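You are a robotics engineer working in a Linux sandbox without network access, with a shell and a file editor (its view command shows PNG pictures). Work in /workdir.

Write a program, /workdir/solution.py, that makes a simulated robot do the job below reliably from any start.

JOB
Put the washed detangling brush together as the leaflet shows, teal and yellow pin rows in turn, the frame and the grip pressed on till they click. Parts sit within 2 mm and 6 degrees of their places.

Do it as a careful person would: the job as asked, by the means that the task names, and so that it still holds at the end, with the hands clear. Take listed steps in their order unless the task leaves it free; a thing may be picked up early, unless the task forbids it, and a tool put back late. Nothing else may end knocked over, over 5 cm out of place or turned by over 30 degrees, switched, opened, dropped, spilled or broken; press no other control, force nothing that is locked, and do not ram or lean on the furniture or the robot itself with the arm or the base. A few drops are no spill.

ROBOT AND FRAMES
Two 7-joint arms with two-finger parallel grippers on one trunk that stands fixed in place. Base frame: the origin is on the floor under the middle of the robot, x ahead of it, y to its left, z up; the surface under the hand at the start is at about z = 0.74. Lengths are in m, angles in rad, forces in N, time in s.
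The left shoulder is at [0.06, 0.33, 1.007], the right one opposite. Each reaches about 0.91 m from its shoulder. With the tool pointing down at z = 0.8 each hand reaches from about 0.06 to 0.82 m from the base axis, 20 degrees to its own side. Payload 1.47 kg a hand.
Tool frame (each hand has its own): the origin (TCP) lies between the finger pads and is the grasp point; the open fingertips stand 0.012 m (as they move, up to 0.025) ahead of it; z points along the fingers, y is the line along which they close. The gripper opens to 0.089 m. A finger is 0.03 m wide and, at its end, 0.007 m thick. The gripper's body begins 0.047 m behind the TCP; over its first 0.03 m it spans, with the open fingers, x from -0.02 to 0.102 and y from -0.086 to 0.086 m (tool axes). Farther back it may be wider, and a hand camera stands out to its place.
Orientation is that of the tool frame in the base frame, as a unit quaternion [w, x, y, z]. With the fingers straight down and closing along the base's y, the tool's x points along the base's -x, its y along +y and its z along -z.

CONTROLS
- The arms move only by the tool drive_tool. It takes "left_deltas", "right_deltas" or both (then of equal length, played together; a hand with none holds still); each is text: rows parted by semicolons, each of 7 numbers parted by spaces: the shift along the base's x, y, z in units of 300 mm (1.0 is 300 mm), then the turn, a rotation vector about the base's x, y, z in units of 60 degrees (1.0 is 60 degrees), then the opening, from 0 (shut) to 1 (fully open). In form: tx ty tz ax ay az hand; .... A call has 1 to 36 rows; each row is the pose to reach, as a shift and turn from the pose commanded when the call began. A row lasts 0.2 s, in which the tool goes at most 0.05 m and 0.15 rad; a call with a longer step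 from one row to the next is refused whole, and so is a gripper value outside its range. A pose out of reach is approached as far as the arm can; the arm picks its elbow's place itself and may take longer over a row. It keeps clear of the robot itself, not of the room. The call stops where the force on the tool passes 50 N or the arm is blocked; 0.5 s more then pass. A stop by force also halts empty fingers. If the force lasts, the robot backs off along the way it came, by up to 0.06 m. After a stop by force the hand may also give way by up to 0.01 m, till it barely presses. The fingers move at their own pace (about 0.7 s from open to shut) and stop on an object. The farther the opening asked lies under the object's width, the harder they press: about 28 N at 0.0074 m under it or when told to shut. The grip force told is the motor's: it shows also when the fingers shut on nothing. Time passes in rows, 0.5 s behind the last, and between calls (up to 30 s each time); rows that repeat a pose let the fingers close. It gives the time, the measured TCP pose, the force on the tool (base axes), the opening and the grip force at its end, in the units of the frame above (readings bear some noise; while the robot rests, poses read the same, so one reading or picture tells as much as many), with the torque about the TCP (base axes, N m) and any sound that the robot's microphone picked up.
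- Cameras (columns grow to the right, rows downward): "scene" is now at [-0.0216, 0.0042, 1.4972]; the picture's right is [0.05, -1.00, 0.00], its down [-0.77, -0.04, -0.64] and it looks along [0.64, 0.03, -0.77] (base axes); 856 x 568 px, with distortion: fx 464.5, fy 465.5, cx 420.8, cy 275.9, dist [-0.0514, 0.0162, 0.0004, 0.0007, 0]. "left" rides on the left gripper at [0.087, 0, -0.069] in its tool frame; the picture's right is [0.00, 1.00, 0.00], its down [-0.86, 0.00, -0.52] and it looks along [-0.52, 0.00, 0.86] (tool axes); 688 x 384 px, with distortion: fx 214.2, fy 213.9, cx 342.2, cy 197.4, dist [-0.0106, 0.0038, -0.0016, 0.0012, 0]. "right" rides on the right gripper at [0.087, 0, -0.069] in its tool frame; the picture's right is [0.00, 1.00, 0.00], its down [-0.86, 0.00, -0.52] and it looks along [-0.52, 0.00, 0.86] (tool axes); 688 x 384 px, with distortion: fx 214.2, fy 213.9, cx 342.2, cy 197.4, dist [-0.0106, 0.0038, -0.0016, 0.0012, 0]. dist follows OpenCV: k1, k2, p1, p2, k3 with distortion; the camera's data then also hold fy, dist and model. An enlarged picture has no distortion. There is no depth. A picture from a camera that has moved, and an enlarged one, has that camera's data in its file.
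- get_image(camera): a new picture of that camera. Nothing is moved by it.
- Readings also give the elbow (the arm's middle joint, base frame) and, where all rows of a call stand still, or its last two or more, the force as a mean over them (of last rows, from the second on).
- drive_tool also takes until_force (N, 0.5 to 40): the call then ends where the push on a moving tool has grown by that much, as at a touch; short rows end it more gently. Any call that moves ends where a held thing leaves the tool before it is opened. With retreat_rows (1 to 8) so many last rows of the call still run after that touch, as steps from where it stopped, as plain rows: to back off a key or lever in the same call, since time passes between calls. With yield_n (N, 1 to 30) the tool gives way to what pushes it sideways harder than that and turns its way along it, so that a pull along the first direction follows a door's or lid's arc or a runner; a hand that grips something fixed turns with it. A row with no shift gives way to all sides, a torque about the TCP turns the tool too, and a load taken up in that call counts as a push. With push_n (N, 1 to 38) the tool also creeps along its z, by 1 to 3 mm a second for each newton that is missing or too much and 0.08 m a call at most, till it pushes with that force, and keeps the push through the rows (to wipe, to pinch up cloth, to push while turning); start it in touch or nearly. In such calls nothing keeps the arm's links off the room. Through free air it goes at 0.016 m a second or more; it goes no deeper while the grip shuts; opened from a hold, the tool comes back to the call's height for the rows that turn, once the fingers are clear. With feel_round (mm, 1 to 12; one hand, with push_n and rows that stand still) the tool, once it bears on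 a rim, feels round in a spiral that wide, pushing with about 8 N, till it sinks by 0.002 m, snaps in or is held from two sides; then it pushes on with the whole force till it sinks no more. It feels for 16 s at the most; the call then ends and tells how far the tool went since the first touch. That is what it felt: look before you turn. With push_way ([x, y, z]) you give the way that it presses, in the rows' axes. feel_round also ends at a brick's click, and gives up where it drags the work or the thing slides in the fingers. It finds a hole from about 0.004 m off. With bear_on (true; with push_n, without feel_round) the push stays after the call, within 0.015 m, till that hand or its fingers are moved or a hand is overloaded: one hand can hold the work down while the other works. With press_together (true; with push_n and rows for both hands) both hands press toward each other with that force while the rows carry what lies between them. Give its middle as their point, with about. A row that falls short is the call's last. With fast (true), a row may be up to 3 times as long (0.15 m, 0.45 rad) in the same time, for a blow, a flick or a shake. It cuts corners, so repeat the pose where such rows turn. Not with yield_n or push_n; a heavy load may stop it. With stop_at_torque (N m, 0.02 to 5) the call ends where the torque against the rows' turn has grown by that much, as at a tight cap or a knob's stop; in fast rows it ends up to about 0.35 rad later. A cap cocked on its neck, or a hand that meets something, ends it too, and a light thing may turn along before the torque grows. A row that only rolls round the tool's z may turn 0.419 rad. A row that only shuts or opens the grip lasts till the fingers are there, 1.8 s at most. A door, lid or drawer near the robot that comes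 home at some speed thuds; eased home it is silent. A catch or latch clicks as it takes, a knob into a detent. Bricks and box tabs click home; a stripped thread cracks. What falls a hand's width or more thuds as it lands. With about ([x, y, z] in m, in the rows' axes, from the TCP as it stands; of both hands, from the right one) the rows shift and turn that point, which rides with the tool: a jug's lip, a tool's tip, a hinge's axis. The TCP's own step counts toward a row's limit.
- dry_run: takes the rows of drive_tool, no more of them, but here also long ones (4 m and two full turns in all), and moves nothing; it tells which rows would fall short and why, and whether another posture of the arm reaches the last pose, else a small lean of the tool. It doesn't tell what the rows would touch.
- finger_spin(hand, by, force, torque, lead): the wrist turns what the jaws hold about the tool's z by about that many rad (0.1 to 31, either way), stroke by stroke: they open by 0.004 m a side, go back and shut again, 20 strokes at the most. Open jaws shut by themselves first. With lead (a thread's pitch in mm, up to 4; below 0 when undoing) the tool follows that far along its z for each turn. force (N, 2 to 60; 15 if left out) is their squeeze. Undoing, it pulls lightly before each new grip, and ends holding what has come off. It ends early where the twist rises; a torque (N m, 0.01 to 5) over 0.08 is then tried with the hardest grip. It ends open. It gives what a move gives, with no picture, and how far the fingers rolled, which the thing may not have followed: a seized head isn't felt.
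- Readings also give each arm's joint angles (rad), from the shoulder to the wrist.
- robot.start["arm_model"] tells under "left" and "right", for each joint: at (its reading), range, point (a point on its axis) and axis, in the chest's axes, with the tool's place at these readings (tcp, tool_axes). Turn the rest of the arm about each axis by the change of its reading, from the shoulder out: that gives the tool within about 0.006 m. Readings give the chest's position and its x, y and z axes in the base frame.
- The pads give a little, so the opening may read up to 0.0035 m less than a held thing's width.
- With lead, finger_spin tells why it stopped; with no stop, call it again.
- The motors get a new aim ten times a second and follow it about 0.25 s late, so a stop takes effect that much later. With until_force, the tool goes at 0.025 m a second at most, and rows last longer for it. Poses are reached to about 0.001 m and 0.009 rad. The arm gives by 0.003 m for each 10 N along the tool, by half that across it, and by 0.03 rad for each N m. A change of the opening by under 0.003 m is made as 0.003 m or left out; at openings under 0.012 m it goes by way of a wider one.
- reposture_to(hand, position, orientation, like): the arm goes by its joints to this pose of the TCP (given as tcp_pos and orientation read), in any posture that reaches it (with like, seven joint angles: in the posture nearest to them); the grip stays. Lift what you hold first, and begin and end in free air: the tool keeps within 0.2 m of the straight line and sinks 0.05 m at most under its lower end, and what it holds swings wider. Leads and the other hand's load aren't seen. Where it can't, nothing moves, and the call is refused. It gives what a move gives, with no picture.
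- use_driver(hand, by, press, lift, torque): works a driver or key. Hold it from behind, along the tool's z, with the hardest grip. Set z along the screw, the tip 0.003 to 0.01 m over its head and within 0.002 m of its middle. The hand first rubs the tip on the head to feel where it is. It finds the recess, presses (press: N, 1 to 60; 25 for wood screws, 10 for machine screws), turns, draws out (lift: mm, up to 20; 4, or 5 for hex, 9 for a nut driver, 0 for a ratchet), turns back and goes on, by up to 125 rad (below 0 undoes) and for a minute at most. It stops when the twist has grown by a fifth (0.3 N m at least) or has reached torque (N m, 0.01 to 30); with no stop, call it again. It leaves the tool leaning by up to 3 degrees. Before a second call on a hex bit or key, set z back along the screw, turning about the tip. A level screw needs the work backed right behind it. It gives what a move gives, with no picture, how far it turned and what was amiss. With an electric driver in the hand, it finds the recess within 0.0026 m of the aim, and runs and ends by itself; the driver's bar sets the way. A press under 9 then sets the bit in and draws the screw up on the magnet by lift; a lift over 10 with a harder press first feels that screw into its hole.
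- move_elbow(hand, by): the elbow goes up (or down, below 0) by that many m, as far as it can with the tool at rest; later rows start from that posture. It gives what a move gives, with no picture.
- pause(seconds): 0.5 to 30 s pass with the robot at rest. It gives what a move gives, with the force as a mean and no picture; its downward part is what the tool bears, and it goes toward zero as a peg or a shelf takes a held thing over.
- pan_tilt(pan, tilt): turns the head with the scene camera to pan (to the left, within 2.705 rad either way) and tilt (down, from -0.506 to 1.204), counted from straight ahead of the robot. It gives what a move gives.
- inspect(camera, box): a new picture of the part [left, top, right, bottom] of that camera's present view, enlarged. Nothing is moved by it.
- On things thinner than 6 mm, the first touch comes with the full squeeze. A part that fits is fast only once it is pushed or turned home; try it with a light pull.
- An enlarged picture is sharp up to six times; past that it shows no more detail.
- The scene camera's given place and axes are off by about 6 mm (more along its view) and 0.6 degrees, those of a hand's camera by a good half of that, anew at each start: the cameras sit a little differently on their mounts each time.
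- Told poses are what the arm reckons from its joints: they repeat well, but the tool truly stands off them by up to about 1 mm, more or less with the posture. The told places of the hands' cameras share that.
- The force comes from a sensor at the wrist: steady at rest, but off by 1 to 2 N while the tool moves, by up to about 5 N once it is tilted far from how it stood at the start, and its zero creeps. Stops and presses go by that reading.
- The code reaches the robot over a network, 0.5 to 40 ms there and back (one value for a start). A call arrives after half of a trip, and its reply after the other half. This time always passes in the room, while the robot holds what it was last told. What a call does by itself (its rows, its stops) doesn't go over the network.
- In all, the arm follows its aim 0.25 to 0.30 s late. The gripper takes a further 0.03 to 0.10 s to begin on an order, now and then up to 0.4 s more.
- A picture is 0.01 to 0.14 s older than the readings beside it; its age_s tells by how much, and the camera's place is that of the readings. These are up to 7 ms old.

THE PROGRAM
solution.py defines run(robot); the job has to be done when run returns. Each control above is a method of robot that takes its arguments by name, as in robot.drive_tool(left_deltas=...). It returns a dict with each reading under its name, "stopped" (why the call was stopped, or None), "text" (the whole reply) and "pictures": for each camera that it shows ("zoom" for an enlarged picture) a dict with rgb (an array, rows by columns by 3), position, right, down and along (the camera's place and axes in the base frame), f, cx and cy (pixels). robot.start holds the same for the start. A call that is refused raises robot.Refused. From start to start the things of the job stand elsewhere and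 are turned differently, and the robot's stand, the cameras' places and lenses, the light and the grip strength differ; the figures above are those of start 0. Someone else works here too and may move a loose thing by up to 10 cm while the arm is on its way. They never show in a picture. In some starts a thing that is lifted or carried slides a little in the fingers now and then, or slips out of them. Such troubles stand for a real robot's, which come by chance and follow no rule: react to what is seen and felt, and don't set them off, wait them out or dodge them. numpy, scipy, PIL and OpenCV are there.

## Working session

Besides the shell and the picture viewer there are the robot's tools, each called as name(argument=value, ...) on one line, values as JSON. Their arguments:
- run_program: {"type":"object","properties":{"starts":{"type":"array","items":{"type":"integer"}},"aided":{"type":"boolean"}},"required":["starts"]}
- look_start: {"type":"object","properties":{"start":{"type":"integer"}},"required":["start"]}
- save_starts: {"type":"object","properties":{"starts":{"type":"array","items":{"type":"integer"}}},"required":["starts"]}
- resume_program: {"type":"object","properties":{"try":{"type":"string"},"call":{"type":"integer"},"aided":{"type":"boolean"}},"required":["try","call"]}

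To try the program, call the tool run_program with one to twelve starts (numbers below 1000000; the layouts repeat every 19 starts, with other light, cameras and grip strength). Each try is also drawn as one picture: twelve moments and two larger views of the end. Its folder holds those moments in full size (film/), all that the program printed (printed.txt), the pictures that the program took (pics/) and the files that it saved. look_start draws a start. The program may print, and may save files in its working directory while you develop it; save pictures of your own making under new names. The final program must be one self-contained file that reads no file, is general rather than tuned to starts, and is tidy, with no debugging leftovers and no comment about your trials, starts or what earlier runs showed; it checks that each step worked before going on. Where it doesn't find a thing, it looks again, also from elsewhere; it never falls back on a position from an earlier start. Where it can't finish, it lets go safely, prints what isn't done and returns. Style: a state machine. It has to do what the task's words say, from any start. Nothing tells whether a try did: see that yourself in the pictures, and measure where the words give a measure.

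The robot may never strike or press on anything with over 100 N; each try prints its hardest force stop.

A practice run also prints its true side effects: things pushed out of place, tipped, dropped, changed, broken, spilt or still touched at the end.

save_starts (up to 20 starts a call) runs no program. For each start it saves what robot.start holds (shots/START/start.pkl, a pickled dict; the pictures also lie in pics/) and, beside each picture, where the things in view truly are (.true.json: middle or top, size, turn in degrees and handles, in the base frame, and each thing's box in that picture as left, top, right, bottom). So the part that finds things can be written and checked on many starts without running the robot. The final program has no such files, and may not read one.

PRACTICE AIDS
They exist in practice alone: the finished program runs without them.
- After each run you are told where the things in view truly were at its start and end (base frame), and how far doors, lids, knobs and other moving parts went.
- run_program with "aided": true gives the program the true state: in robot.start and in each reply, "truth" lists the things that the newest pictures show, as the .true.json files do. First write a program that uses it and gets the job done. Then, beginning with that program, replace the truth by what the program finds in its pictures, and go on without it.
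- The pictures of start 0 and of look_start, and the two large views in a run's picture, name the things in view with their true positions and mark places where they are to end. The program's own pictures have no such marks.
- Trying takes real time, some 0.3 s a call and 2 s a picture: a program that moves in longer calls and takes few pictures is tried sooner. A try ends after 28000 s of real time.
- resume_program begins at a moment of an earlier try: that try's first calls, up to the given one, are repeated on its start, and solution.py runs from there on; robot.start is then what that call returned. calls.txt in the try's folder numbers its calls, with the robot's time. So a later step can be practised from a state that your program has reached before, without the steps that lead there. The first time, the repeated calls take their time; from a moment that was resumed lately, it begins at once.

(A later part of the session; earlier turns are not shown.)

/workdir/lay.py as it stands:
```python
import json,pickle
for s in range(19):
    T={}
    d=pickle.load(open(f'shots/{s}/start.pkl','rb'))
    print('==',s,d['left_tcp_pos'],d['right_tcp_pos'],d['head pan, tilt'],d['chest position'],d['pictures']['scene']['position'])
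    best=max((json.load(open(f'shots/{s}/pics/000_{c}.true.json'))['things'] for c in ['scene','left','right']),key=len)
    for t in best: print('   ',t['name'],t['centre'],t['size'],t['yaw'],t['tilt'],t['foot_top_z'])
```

View /workdir/pics/m0.png

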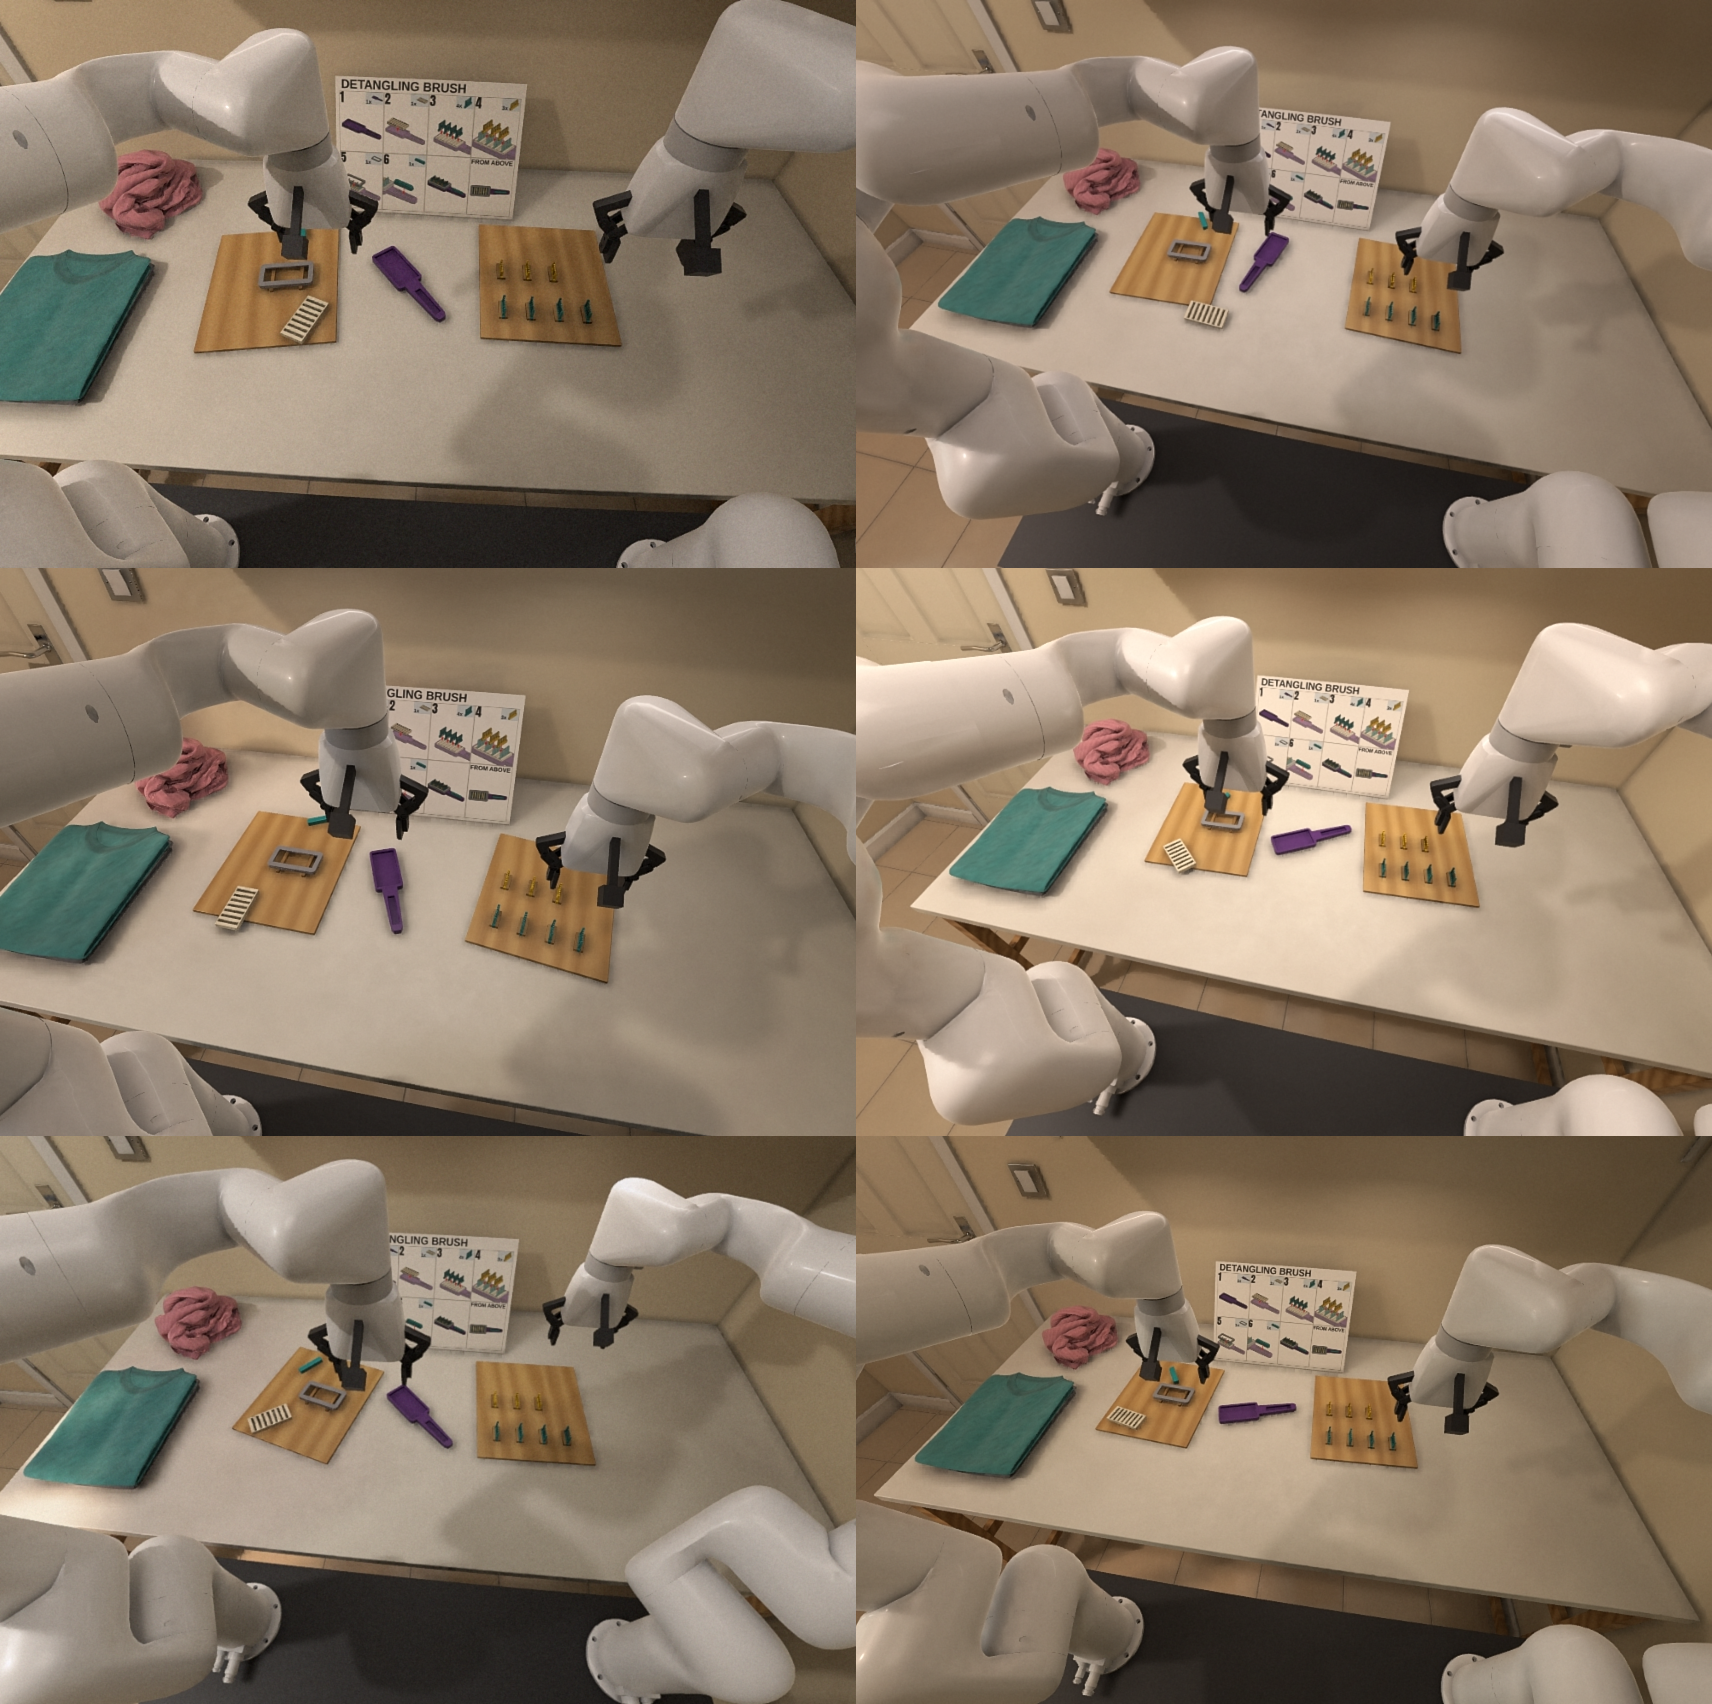

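```bash
cd /workdir; python3 lay.py | grep -v "short pin" | awk '/long pin/{c++; if(c%4!=1) next} {print}' | sed -n '78,200p' | cut -c1-120
```

```text
    handle grip [0.793, 0.43, 0.755] [0.069, 0.013, 0.016] 168.0 90 [0.748, 0.761]
    parts board [0.709, -0.09, 0.747] [0.27, 0.31, 0.015] -93.0 0 [0.74, 0.755]
    parts board [0.683, 0.498, 0.747] [0.27, 0.31, 0.015] -87.0 0 [0.74, 0.755]
== 10 [0.4542, 0.3668, 1.0879] [0.4517, -0.0995, 0.99] [0.576, 0.813] [0.0001, 0.0, 1.0069] [-0.0316  0.0457  1.5025]
    brush back [0.693, 0.233, 0.748] [0.219, 0.06, 0.015] 107.0 0 [0.74, 0.755]
    slotted pad [0.506, 0.578, 0.753] [0.098, 0.048, 0.011] -41.0 0 [0.748, 0.759]
    long pin row [0.544, 0.042, 0.763] [0.005, 0.042, 0.031] -100.0 0 [0.748, 0.779]
    grey frame [0.649, 0.529, 0.759] [0.112, 0.06, 0.009] -102.0 0 [0.755, 0.764]
    handle grip [0.748, 0.546, 0.755] [0.069, 0.013, 0.016] 55.0 90 [0.748, 0.761]
    parts board [0.617, -0.062, 0.747] [0.27, 0.31, 0.015] -100.0 0 [0.74, 0.755]
    parts board [0.646, 0.56, 0.747] [0.27, 0.31, 0.015] -102.0 0 [0.74, 0.755]
== 11 [0.4053, 0.2231, 1.0847] [0.4344, -0.1585, 1.0471] [0.075, 0.916] [0.0001, -0.0, 1.0068] [-0.024   0.0059  1.4942]
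    brush back [0.608, 0.159, 0.748] [0.219, 0.06, 0.015] -104.0 0 [0.74, 0.755]
    slotted pad [0.463, 0.392, 0.753] [0.098, 0.048, 0.011] -89.0 0 [0.748, 0.759]
    long pin row [0.524, -0.026, 0.763] [0.005, 0.042, 0.031] -91.0 0 [0.748, 0.779]
    grey frame [0.606, 0.424, 0.759] [0.112, 0.06, 0.009] -92.0 0 [0.755, 0.764]
    handle grip [0.703, 0.457, 0.755] [0.069, 0.013, 0.016] 98.0 90 [0.748, 0.761]
    parts board [0.612, -0.118, 0.747] [0.27, 0.31, 0.015] -91.0 0 [0.74, 0.755]
== 12 [0.3287, 0.6271, 1.0412] [0.4364, -0.1544, 1.0274] [0.216, 0.737] [-0.0, -0.0, 1.007] [-0.0162  0.0188  1.5091]
    brush back [0.73, 0.143, 0.748] [0.219, 0.06, 0.015] 134.0 0 [0.74, 0.755]
    slotted pad [0.553, 0.41, 0.753] [0.098, 0.048, 0.011] -159.0 8 [0.74, 0.766]
    long pin row [0.605, -0.023, 0.763] [0.005, 0.042, 0.031] -92.0 0 [0.748, 0.779]
    grey frame [0.718, 0.475, 0.759] [0.112, 0.06, 0.009] -85.0 0 [0.755, 0.764]
    handle grip [0.8, 0.558, 0.755] [0.069, 0.013, 0.016] 129.0 90 [0.748, 0.761]
    parts board [0.691, -0.116, 0.747] [0.27, 0.31, 0.015] -92.0 0 [0.74, 0.755]
    folded teal t-shirt [0.553, 0.896, 0.769] [0.286, 0.372, 0.02] -89.0 0 [0.76, 0.779]
== 13 [0.3744, 0.2725, 1.0877] [0.3774, -0.104, 1.0851] [0.354, 0.906] [0.0002, 0.0, 1.007] [-0.028   0.0273  1.495 ]
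    brush back [0.562, 0.255, 0.748] [0.219, 0.06, 0.015] 9.0 0 [0.74, 0.755]
    slotted pad [0.481, 0.442, 0.753] [0.098, 0.048, 0.011] -63.0 0 [0.748, 0.759]
    long pin row [0.497, 0.016, 0.763] [0.005, 0.042, 0.031] -92.0 0 [0.748, 0.779]
    grey frame [0.61, 0.496, 0.759] [0.112, 0.06, 0.009] -94.0 0 [0.755, 0.764]
    handle grip [0.689, 0.458, 0.755] [0.069, 0.013, 0.016] -162.0 90 [0.748, 0.761]
    parts board [0.584, -0.077, 0.747] [0.27, 0.31, 0.015] -92.0 0 [0.74, 0.755]
== 14 [0.432, 0.1657, 1.0503] [0.4159, -0.2031, 1.0548] [-0.009, 0.908] [-0.0001, 0.0, 1.007] [-2.3400e-02 -7.0000e-04  
    brush back [0.665, 0.067, 0.748] [0.219, 0.06, 0.015] 29.0 0 [0.74, 0.755]
    slotted pad [0.515, 0.355, 0.753] [0.098, 0.048, 0.011] -170.0 0 [0.748, 0.759]
    long pin row [0.576, -0.125, 0.763] [0.005, 0.042, 0.031] -96.0 0 [0.748, 0.779]
    grey frame [0.66, 0.377, 0.759] [0.112, 0.06, 0.009] -86.0 0 [0.755, 0.764]
    handle grip [0.729, 0.403, 0.755] [0.069, 0.013, 0.016] 75.0 90 [0.748, 0.761]
    parts board [0.657, -0.224, 0.747] [0.27, 0.31, 0.015] -96.0 0 [0.74, 0.755]
    parts board [0.648, 0.407, 0.747] [0.27, 0.31, 0.015] -86.0 0 [0.74, 0.755]
== 15 [0.371, 0.2765, 1.08] [0.506, -0.0824, 1.0264] [0.344, 0.843] [0.0001, -0.0001, 1.0072] [-0.0243  0.0278  1.5001]
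    brush back [0.654, 0.232, 0.748] [0.219, 0.06, 0.015] 120.0 0 [0.74, 0.755]
    slotted pad [0.393, 0.447, 0.745] [0.098, 0.048, 0.011] -93.0 0 [0.74, 0.751]
    long pin row [0.551, 0.052, 0.763] [0.005, 0.042, 0.031] -98.0 0 [0.748, 0.779]
    grey frame [0.661, 0.541, 0.759] [0.112, 0.06, 0.009] -80.0 0 [0.755, 0.764]
    handle grip [0.766, 0.619, 0.755] [0.069, 0.013, 0.016] -3.0 90 [0.748, 0.761]
    parts board [0.628, -0.05, 0.747] [0.27, 0.31, 0.015] -98.0 0 [0.74, 0.755]
== 16 [0.5124, 0.1049, 0.9823] [0.4271, -0.2784, 1.0461] [0.079, 0.656] [-0.0, -0.0001, 1.0071] [-0.0111  0.0072  1.5163
    brush back [0.669, 0.052, 0.748] [0.219, 0.06, 0.015] -172.0 0 [0.74, 0.755]
    slotted pad [0.549, 0.323, 0.751] [0.098, 0.048, 0.011] 100.0 11 [0.74, 0.763]
    long pin row [0.608, -0.158, 0.763] [0.005, 0.042, 0.031] -95.0 0 [0.748, 0.779]
    grey frame [0.725, 0.295, 0.759] [0.112, 0.06, 0.009] -90.0 0 [0.755, 0.764]
    handle grip [0.661, 0.288, 0.755] [0.069, 0.013, 0.016] -68.0 90 [0.748, 0.761]
    parts board [0.715, 0.325, 0.747] [0.27, 0.31, 0.015] -90.0 0 [0.74, 0.755]
    parts board [0.69, -0.255, 0.747] [0.27, 0.31, 0.015] -95.0 0 [0.74, 0.755]
== 17 [0.4367, 0.1544, 0.9932] [0.5652, -0.3247, 1.0075] [-0.03, 0.934] [-0.0001, 0.0002, 1.0068] [-0.0249 -0.0023  1.49
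    brush back [0.613, 0.022, 0.748] [0.219, 0.06, 0.015] 102.0 0 [0.74, 0.755]
    slotted pad [0.466, 0.256, 0.753] [0.098, 0.048, 0.011] -133.0 0 [0.748, 0.759]
    long pin row [0.517, -0.164, 0.763] [0.005, 0.042, 0.031] -98.0 0 [0.748, 0.779]
    grey frame [0.606, 0.342, 0.759] [0.112, 0.06, 0.009] -85.0 0 [0.755, 0.764]
    handle grip [0.664, 0.355, 0.755] [0.069, 0.013, 0.016] -104.0 90 [0.748, 0.761]
    parts board [0.594, -0.265, 0.747] [0.27, 0.31, 0.015] -98.0 0 [0.74, 0.755]
    parts board [0.594, 0.371, 0.747] [0.27, 0.31, 0.015] -85.0 0 [0.74, 0.755]
== 18 [0.3797, 0.2657, 1.0881] [0.4575, -0.0701, 1.0141] [0.318, 0.829] [0.0002, 0.0, 1.007] [-0.023   0.0259  1.5012]
    brush back [0.628, 0.206, 0.748] [0.219, 0.06, 0.015] 179.0 0 [0.74, 0.755]
    slotted pad [0.474, 0.419, 0.752] [0.098, 0.048, 0.011] -18.0 7 [0.74, 0.764]
    long pin row [0.571, 0.014, 0.763] [0.005, 0.042, 0.031] -92.0 0 [0.748, 0.779]
    grey frame [0.628, 0.529, 0.759] [0.112, 0.06, 0.009] -75.0 0 [0.755, 0.764]
    handle grip [0.71, 0.649, 0.755] [0.069, 0.013, 0.016] -177.0 90 [0.748, 0.761]
    parts board [0.658, -0.079, 0.747] [0.27, 0.31, 0.015] -92.0 0 [0.74, 0.755]
```

View /workdir/pics/m1.png

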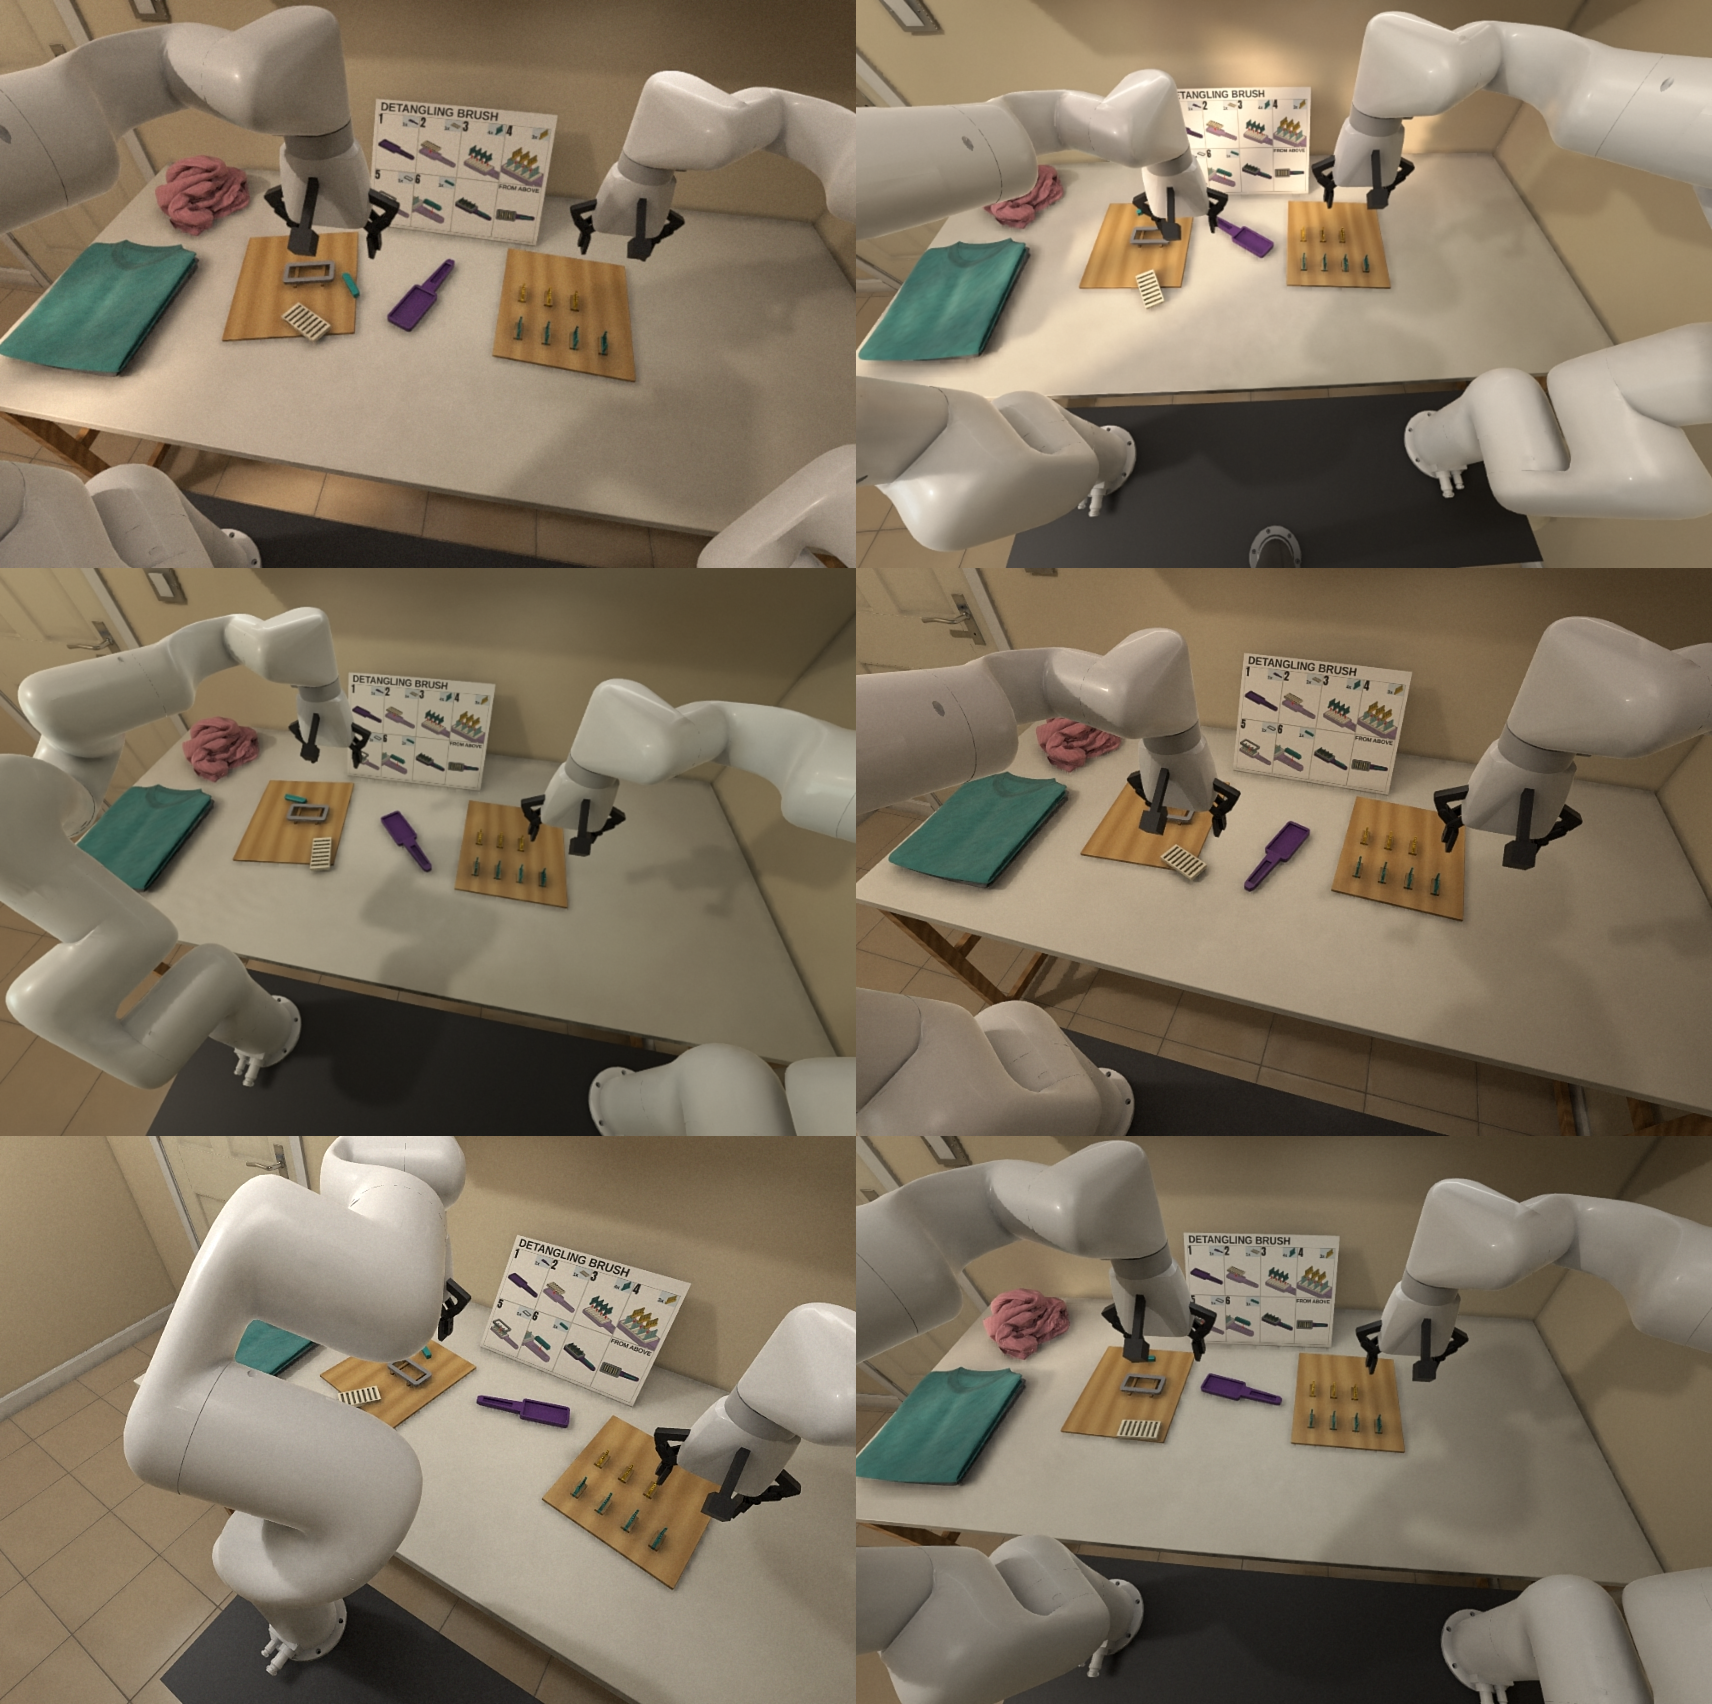

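View /workdir/pics/m2.png

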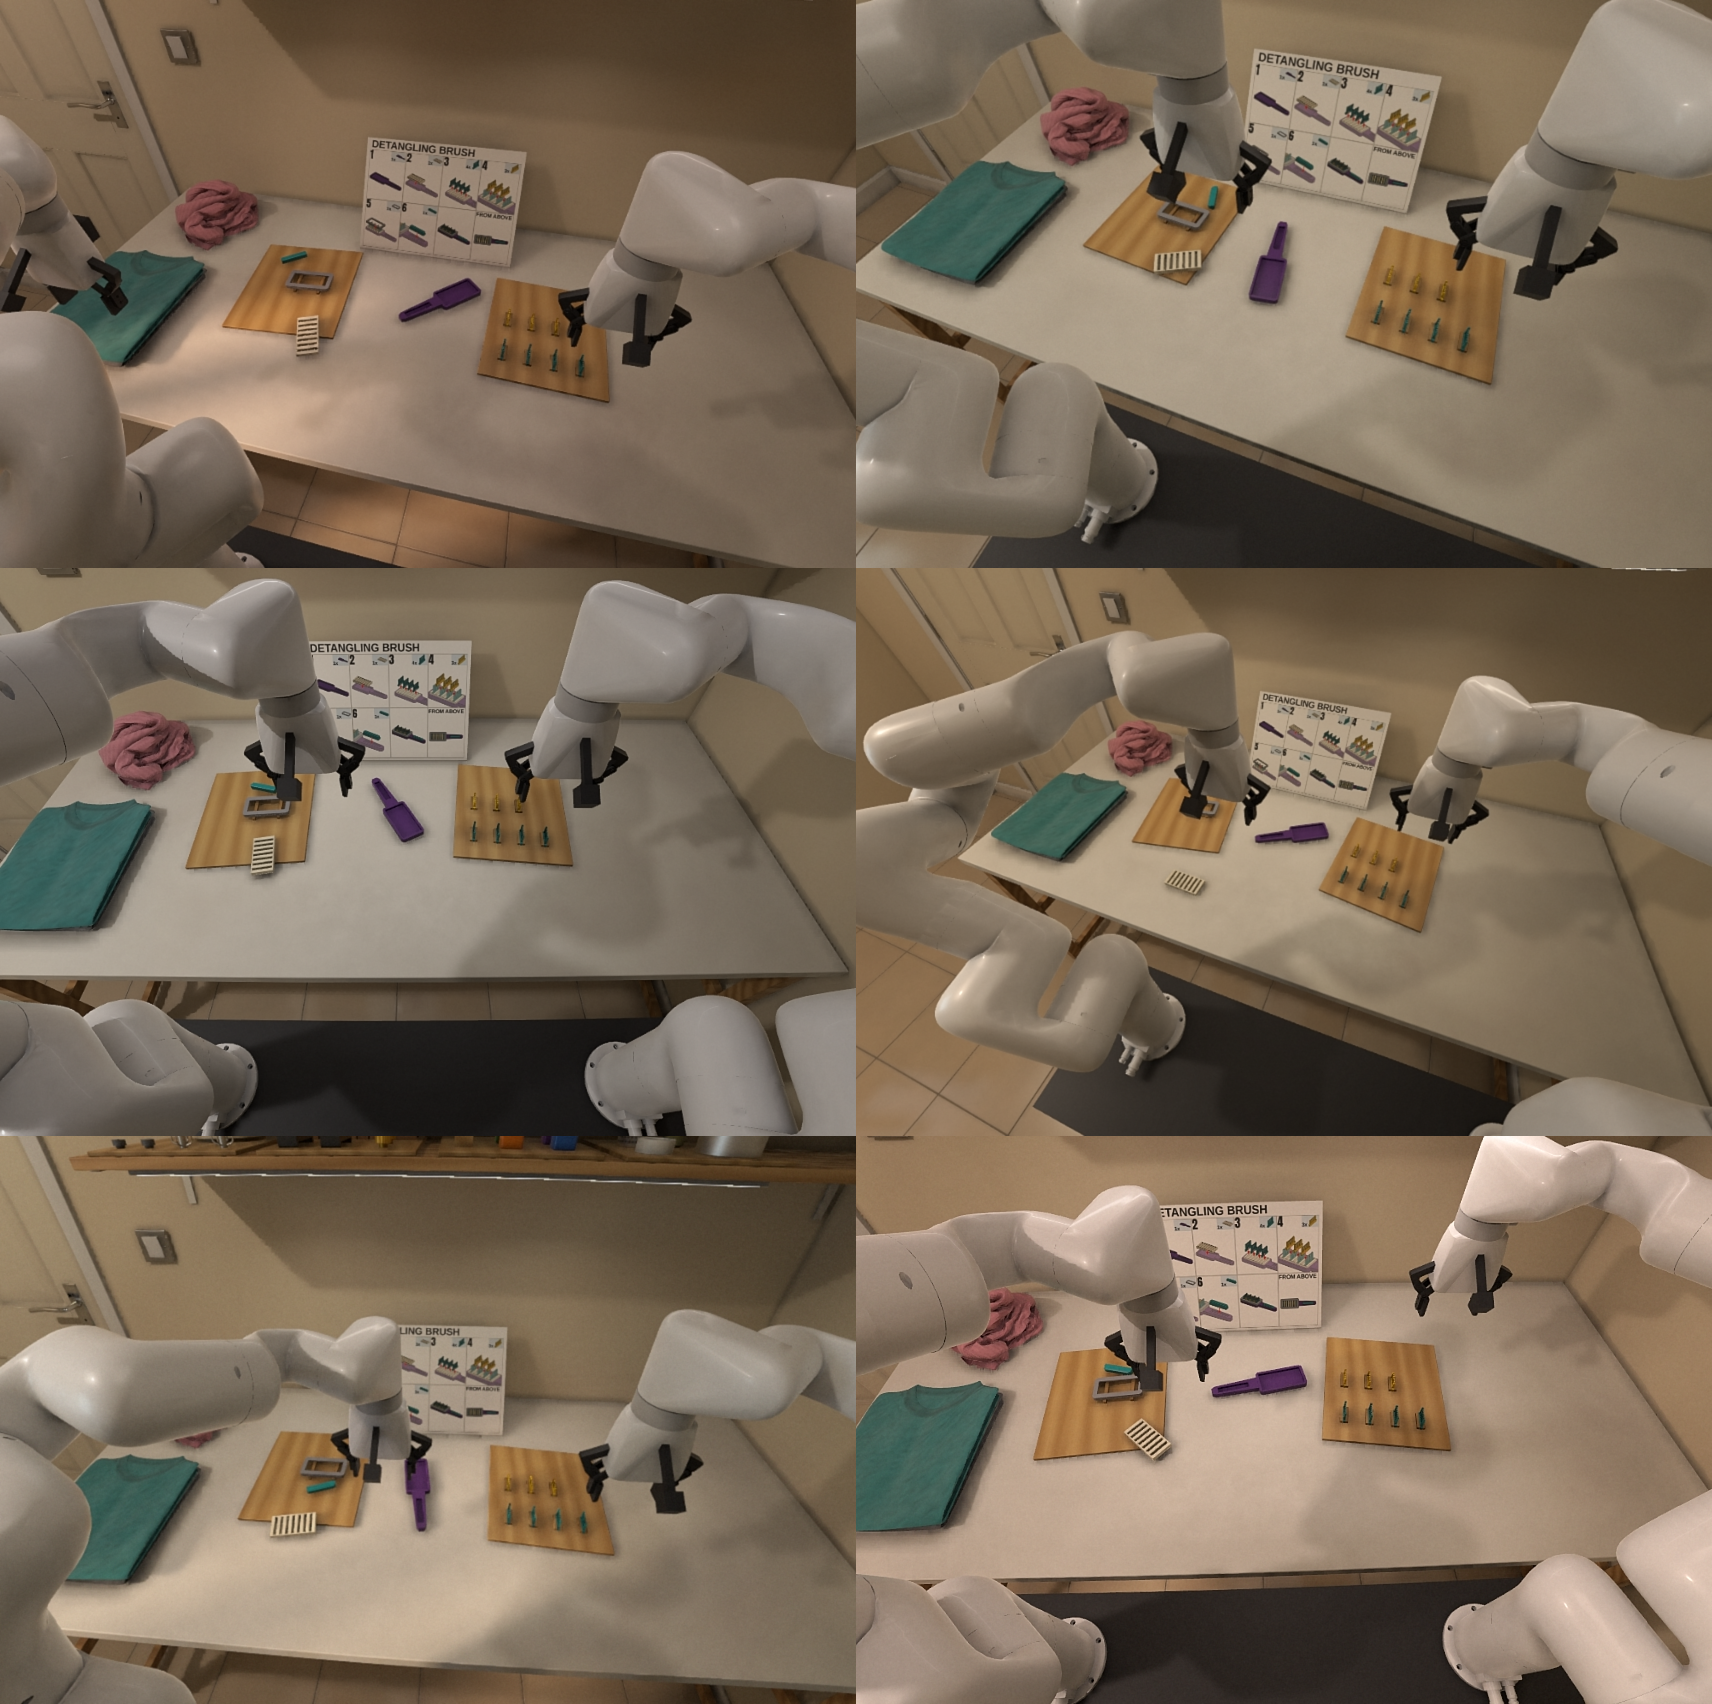

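```bash
cd /workdir; cat > base.py <<'E'
import numpy as np, cv2, pickle, os, time
from scipy.spatial.transform import Rotation as Rot

def q2R(q): return Rot.from_quat([q[1],q[2],q[3],q[0]]).as_matrix()
def R2q(R):
    x,y,z,w=Rot.from_matrix(R).as_quat(); return [w,x,y,z]
def Rz(a): return Rot.from_rotvec([0,0,a]).as_matrix()
def Ry(a): return Rot.from_rotvec([0,a,0]).as_matrix()
def Rx(a): return Rot.from_rotvec([a,0,0]).as_matrix()
DOWN=np.diag([-1.,1,-1])
class Arm:
    def __init__(s,robot,side):
        s.r=robot; s.side=side; s.read(robot.start); s.p=s.mp.copy(); s.R=s.mR.copy(); s.o=1.0
    def read(s,d):
        s.d=d; s.mp=np.array(d[s.side+'_tcp_pos']); s.mR=q2R(d[s.side+'_orientation']); s.f=np.array(d[s.side+'_force']); s.gap=d[s.side+'_finger_gap']
    def go(s,p=None,R=None,o=None,step=0.04,rstep=0.14,hold=0,**kw):
        p=s.p if p is None else np.array(p,float); R=s.R if R is None else R; o=s.o if o is None else o
        while True:
            dp=p-s.p; rv=Rot.from_matrix(R@s.R.T).as_rotvec()
            n=max(1,int(np.ceil(max(np.linalg.norm(dp)/step,np.linalg.norm(rv)/rstep))))
            m=min(n,36-hold)
            rows=[np.r_[dp*k/n/0.3,rv*k/n/np.radians(60),o] for k in range(1,m+1)]
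            rows+= [rows[-1]]*hold
            d=s.r.drive_tool(**{s.side+'_deltas':';'.join(' '.join('%.6f'%v for v in r) for r in rows)},**kw)
            s.read(d); s.o=o
            if d['stopped']:
                print('STOP',d['stopped']); s.p=s.mp.copy(); s.R=s.mR.copy(); return d
            s.p=s.p+dp*m/n; s.R=Rot.from_rotvec(rv*m/n).as_matrix()@s.R
            if m==n: return d
def save(name,pic,extra=None):
    pickle.dump((pic,extra),open(name+'.pkl','wb'))
    cv2.imwrite(name+'.png',pic['rgb'][...,::-1])
def T(robot,name,d=None):
    return [t for t in (d or robot.start)['truth'] if t['name']==name]
E
cat > ex1.py <<'E'
def run(robot):
    print(os.getcwd(), os.listdir('.'), os.path.exists('/workdir/base.py'))
    print(robot.start['truth'])
    L=Arm(robot,'left'); Rr=Arm(robot,'right')
    d=L.go([0.4,0.45,1.0],DOWN); print(d['text']); print(list(d.keys()), list(d.get('pictures',{}).keys()))
    d=robot.inspect(camera='scene',box=[325,65,535,225]); save('leaf',d['pictures']['zoom']); print(d['text'])
    d=robot.inspect(camera='scene',box=[330,85,435,160]); save('leaf1',d['pictures']['zoom'])
    d=robot.inspect(camera='scene',box=[425,85,530,160]); save('leaf2',d['pictures']['zoom'])
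    d=robot.inspect(camera='scene',box=[330,148,435,223]); save('leaf3',d['pictures']['zoom'])
    d=robot.inspect(camera='scene',box=[425,148,530,223]); save('leaf4',d['pictures']['zoom'])
    for name,c,z in [('grip',[0.729,0.314],0.80),('frame',[0.585,0.314],0.81),('pad',[0.479,0.253],0.81),('back',[0.582,0.053],0.83)]:
        L.go([c[0]+0.01,c[1],0.88]); L.go([c[0]+0.01,c[1],z])
        d=robot.get_image(camera='left'); save(name,d['pictures']['left'],d.get('truth'))
        b=[230,90,450,260] if name!='back' else [190,40,490,300]
        d=robot.inspect(camera='left',box=b); save(name+'_z',d['pictures']['zoom']); print(d['text'],{k:v for k,v in d['pictures']['zoom'].items() if k!='rgb'},d['pictures']['zoom']['rgb'].shape)
        L.go([c[0]+0.01,c[1],0.88])
    L.go([0.4,0.45,1.0],DOWN)
    for name,c,z,yaw in [('long',[0.523,-0.19],0.81,1.57),('short',[0.623,-0.192],0.81,1.57),('long2',[0.523,-0.19],0.81,0)]:
        Rr.go([c[0],c[1],0.88],Rz(yaw)@DOWN); Rr.go([c[0],c[1],z])
        d=robot.get_image(camera='right'); save(name,d['pictures']['right'],d.get('truth'))
        d=robot.inspect(camera='right',box=[280,110,410,230]); save(name+'_z',d['pictures']['zoom'])
        Rr.go([c[0],c[1],0.88])
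E
cat base.py ex1.py > solution.py
```

```text
(no output)
```

run_program(starts=[0], aided=true)

```text
start 0: the program ran to its end; ended at 34 s after 42 calls; force stops 0; side effects: none; picture: runs/002_start0/film.png
truly, at the start (base frame, m): brush back middle [0.582, 0.053, 0.748], turned -141.0 degrees; slotted pad middle [0.479, 0.253, 0.753], turned 159.0 degrees; long pin row middle [0.524, -0.135, 0.763], turned -91.0 degrees; short pin row middle [0.624, -0.137, 0.76], turned -91.0 degrees; long pin row middle [0.523, -0.19, 0.763], turned -91.0 degrees; short pin row middle [0.623, -0.192, 0.76], turned -91.0 degrees; long pin row middle [0.522, -0.245, 0.763], turned -91.0 degrees; short pin row middle [0.621, -0.247, 0.76], turned -91.0 degrees; long pin row middle [0.52, -0.3, 0.763], turned -91.0 degrees; grey frame middle [0.585, 0.314, 0.759], turned -82.0 degrees; handle grip middle [0.729, 0.314, 0.755], turned -164.0 degrees; parts board middle [0.57, 0.342, 0.747], turned -82.0 degrees; parts board middle [0.612, -0.227, 0.747], turned -91.0 degrees
truly, at the end (base frame, m): brush back middle [0.582, 0.053, 0.748], turned -141.0 degrees; slotted pad middle [0.479, 0.253, 0.753], turned 159.0 degrees; long pin row middle [0.524, -0.135, 0.763], turned -91.0 degrees; short pin row middle [0.624, -0.137, 0.76], turned -91.0 degrees; long pin row middle [0.523, -0.19, 0.763], turned -91.0 degrees; short pin row middle [0.623, -0.192, 0.76], turned -91.0 degrees; long pin row middle [0.522, -0.245, 0.763], turned -91.0 degrees; short pin row middle [0.621, -0.247, 0.76], turned -91.0 degrees; long pin row middle [0.52, -0.3, 0.763], turned -91.0 degrees; grey frame middle [0.585, 0.314, 0.759], turned -82.0 degrees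; handle grip middle [0.729, 0.314, 0.755], turned -164.0 degrees; parts board middle [0.57, 0.342, 0.747], turned -82.0 degrees; parts board middle [0.612, -0.227, 0.747], turned -91.0 degrees; folded teal t-shirt middle [0.453, 0.746, 0.769], turned -89.0 degrees; folded grey t-shirt middle [0.47, 0.751, 0.749], turned -91.0 degrees
tcp_pos: [0.4003, 0.4504, 0.9998]
left_orientation: [0.001, 0.002, 1.0, 0.0]
left_force: [-0.2, -0.3, 0.3]
left_ft_torque: [0.03, -0.02, -0.01]
left_finger_gap: 0.0887
left_grasp_force: 0.0
left_joint angles: [0.684, -0.627, -0.831, 2.306, -0.464, 1.316, -3.061]
left_elbow: [-0.027, 0.451, 1.2649]
right_tcp_pos: [0.3827, -0.2611, 1.0846]
right_orientation: [0.0, 0.0, 1.0, -0.002]
right_force: [0.1, 0.0, 0.2]
right_ft_torque: [-0.01, 0.01, 0.0]
right_finger_gap: 0.0887
right_grasp_force: 0.1
right_joint angles: [1.295, -0.757, -0.712, 2.143, -0.469, 1.618, -2.428]
right_elbow: [0.046, -0.5052, 1.2469]
left joints allow a turn about the tool's z of: [0.698, -6.283]
chest position: [0.0001, -0.0, 1.0069]
chest axes: [[1.0, 0.0, 0.0], [0.0, 1.0, 0.0001], [0.0, -0.0001, 1.0]]
head pan, tilt: [0.052, 0.878]
['stopped', 'text', 't', 'left_tcp_pos', 'left_orientation', 'left_force', 'left_ft_torque', 'left_finger_gap', 'left_grasp_force', 'left_joint angles', 'left_elbow', 'right_tcp_pos', 'right_orientation', 'right_force', 'right_ft_torque', 'right_finger_gap', 'right_grasp_force', 'right_joint angles', 'right_elbow', "left joints allow a turn about the tool's z of", 'chest position', 'chest axes', 'head pan, tilt', 'truth', 'pictures'] []
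3.50 times; it has an f, cx and cy of its own
2.24 times; it has an f, cx and cy of its own {'position': array([0.6525, 0.3133, 0.8699]), 'right': array([0.0012, 1.    , 0.001 ]), 'down': array([ 0.8545, -0.0015,  0.5194]), 'along': array([ 5.194e-01,  2.000e-04, -8.545e-01]), 'f': 478.8, 'cx': 349.4, 'cy': 240.9, 'age_s': 0.034} (382, 688, 3)
2.24 times; it has an f, cx and cy of its own {'position': array([0.5085, 0.3131, 0.8797]), 'right': array([2.2e-03, 1.0e+00, 5.0e-04]), 'down': array([ 0.8557, -0.0022,  0.5175]), 'along': array([ 5.175e-01, -7.000e-04, -8.557e-01]), 'f': 478.8, 'cx': 349.4, 'cy': 240.9, 'age_s': 0.037} (382, 688, 3)
2.24 times; it has an f, cx and cy of its own {'position': array([0.402 , 0.2529, 0.8802]), 'right': array([1.8e-03, 1.0e+00, 6.0e-04]), 'down': array([ 0.8562, -0.0019,  0.5167]), 'along': array([ 5.167e-01, -4.000e-04, -8.562e-01]), 'f': 478.8, 'cx': 349.4, 'cy': 240.9, 'age_s': 0.041} (382, 688, 3)
1.46 times; it has an f, cx and cy of its own {'position': array([0.5061, 0.0522, 0.9003]), 'right': array([5.0e-04, 1.0e+00, 2.2e-03]), 'down': array([ 0.8564, -0.0015,  0.5164]), 'along': array([ 0.5164,  0.0016, -0.8564]), 'f': 312.1, 'cx': 347.8, 'cy': 230.6, 'age_s': 0.035} (382, 688, 3)
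```

```bash
cd /workdir; ls runs/002_start0 runs/002_start0/*/ | head -80; head -c 600 runs/002_start0/printed.txt; head -20 runs/002_start0/calls.txt | cut -c1-200
```

```text
runs/002_start0:
back.pkl
back.png
back_z.pkl
back_z.png
calls.txt
film
film.png
frame.pkl
frame.png
frame_z.pkl
frame_z.png
grip.pkl
grip.png
grip_z.pkl
grip_z.png
leaf.pkl
leaf.png
leaf1.pkl
leaf1.png
leaf2.pkl
leaf2.png
leaf3.pkl
leaf3.png
leaf4.pkl
leaf4.png
long.pkl
long.png
long2.pkl
long2.png
long2_z.pkl
long2_z.png
long_z.pkl
long_z.png
pad.pkl
pad.png
pad_z.pkl
pad_z.png
pics
printed.txt
short.pkl
short.png
short_z.pkl
short_z.png
solution.py

runs/002_start0/film/:
00_0s.png
01_6s.png
02_6s.png
03_11s.png
04_11s.png
05_17s.png
06_17s.png
07_25s.png
08_25s.png
09_32s.png
10_32s.png
11_34s.png

runs/002_start0/pics/:
000_left.json
000_left.png
000_right.json
000_right.png
000_scene.json
000_scene.png
002_zoom.json
002_zoom.png
003_zoom.json
003_zoom.png
004_zoom.json
004_zoom.png
005_zoom.json
005_zoom.png
006_zoom.json
006_zoom.png
010_left.json
010_left.png
011_zoom.json
/workdir/runs/002_start0 ['.link', 'solution.py', 'printed.txt', 'pics'] True
[{'name': 'brush back', 'centre': [0.582, 0.053, 0.748], 'size': [0.219, 0.06, 0.015], 'yaw': -141.0, 'tilt': 0, 'foot_top_z': [0.74, 0.755]}, {'name': 'slotted pad', 'centre': [0.479, 0.253, 0.753], 'size': [0.098, 0.048, 0.011], 'yaw': 159.0, 'tilt': 0, 'foot_top_z': [0.748, 0.759]}, {'name': 'long pin row', 'centre': [0.524, -0.135, 0.763], 'size': [0.005, 0.042, 0.031], 'yaw': -91.0, 'tilt': 0, 'foot_top_z': [0.748, 0.779]}, {'name': 'short pin row', 'centre': [0.624, -0.137, 0.76], 'size': [0.005, 0.042, 0.024],1 2.2 s drive_tool
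2 2.2 s inspect
3 2.3 s inspect
4 2.3 s inspect
5 2.4 s inspect
6 2.4 s inspect
7 5.8 s drive_tool
8 7.5 s drive_tool
9 7.5 s get_image
10 7.6 s inspect
11 8.6 s drive_tool
12 9.9 s drive_tool
13 10.9 s drive_tool
14 10.9 s get_image
15 10.9 s inspect
16 11.9 s drive_tool
17 13.2 s drive_tool
18 14.2 s drive_tool
19 14.2 s get_image
20 14.2 s inspect
```

```bash
cd /workdir; cat > mont.py <<'E'
import sys,cv2,numpy as np
# mont.py out cols scale files...
out,cols,sc=sys.argv[1],int(sys.argv[2]),float(sys.argv[3])
ims=[cv2.imread(f) for f in sys.argv[4:]]
ims=[cv2.resize(i,None,fx=sc,fy=sc,interpolation=cv2.INTER_CUBIC if sc>1 else cv2.INTER_AREA) for i in ims]
h=max(i.shape[0] for i in ims); w=max(i.shape[1] for i in ims)
rows=(len(ims)+cols-1)//cols
M=np.zeros((h*rows,w*cols,3),np.uint8)
for k,i in enumerate(ims): M[h*(k//cols):h*(k//cols)+i.shape[0],w*(k%cols):w*(k%cols)+i.shape[1]]=i
cv2.imwrite(out,M)
E
R=runs/002_start0; python3 mont.py pics/a.png 2 1 $R/leaf[1-4].png;  python3 mont.py pics/b.png 2 1 $R/{grip,frame,pad,back,long,short,long2}_z.png $R/grip.png
```

```text
(no output)
```

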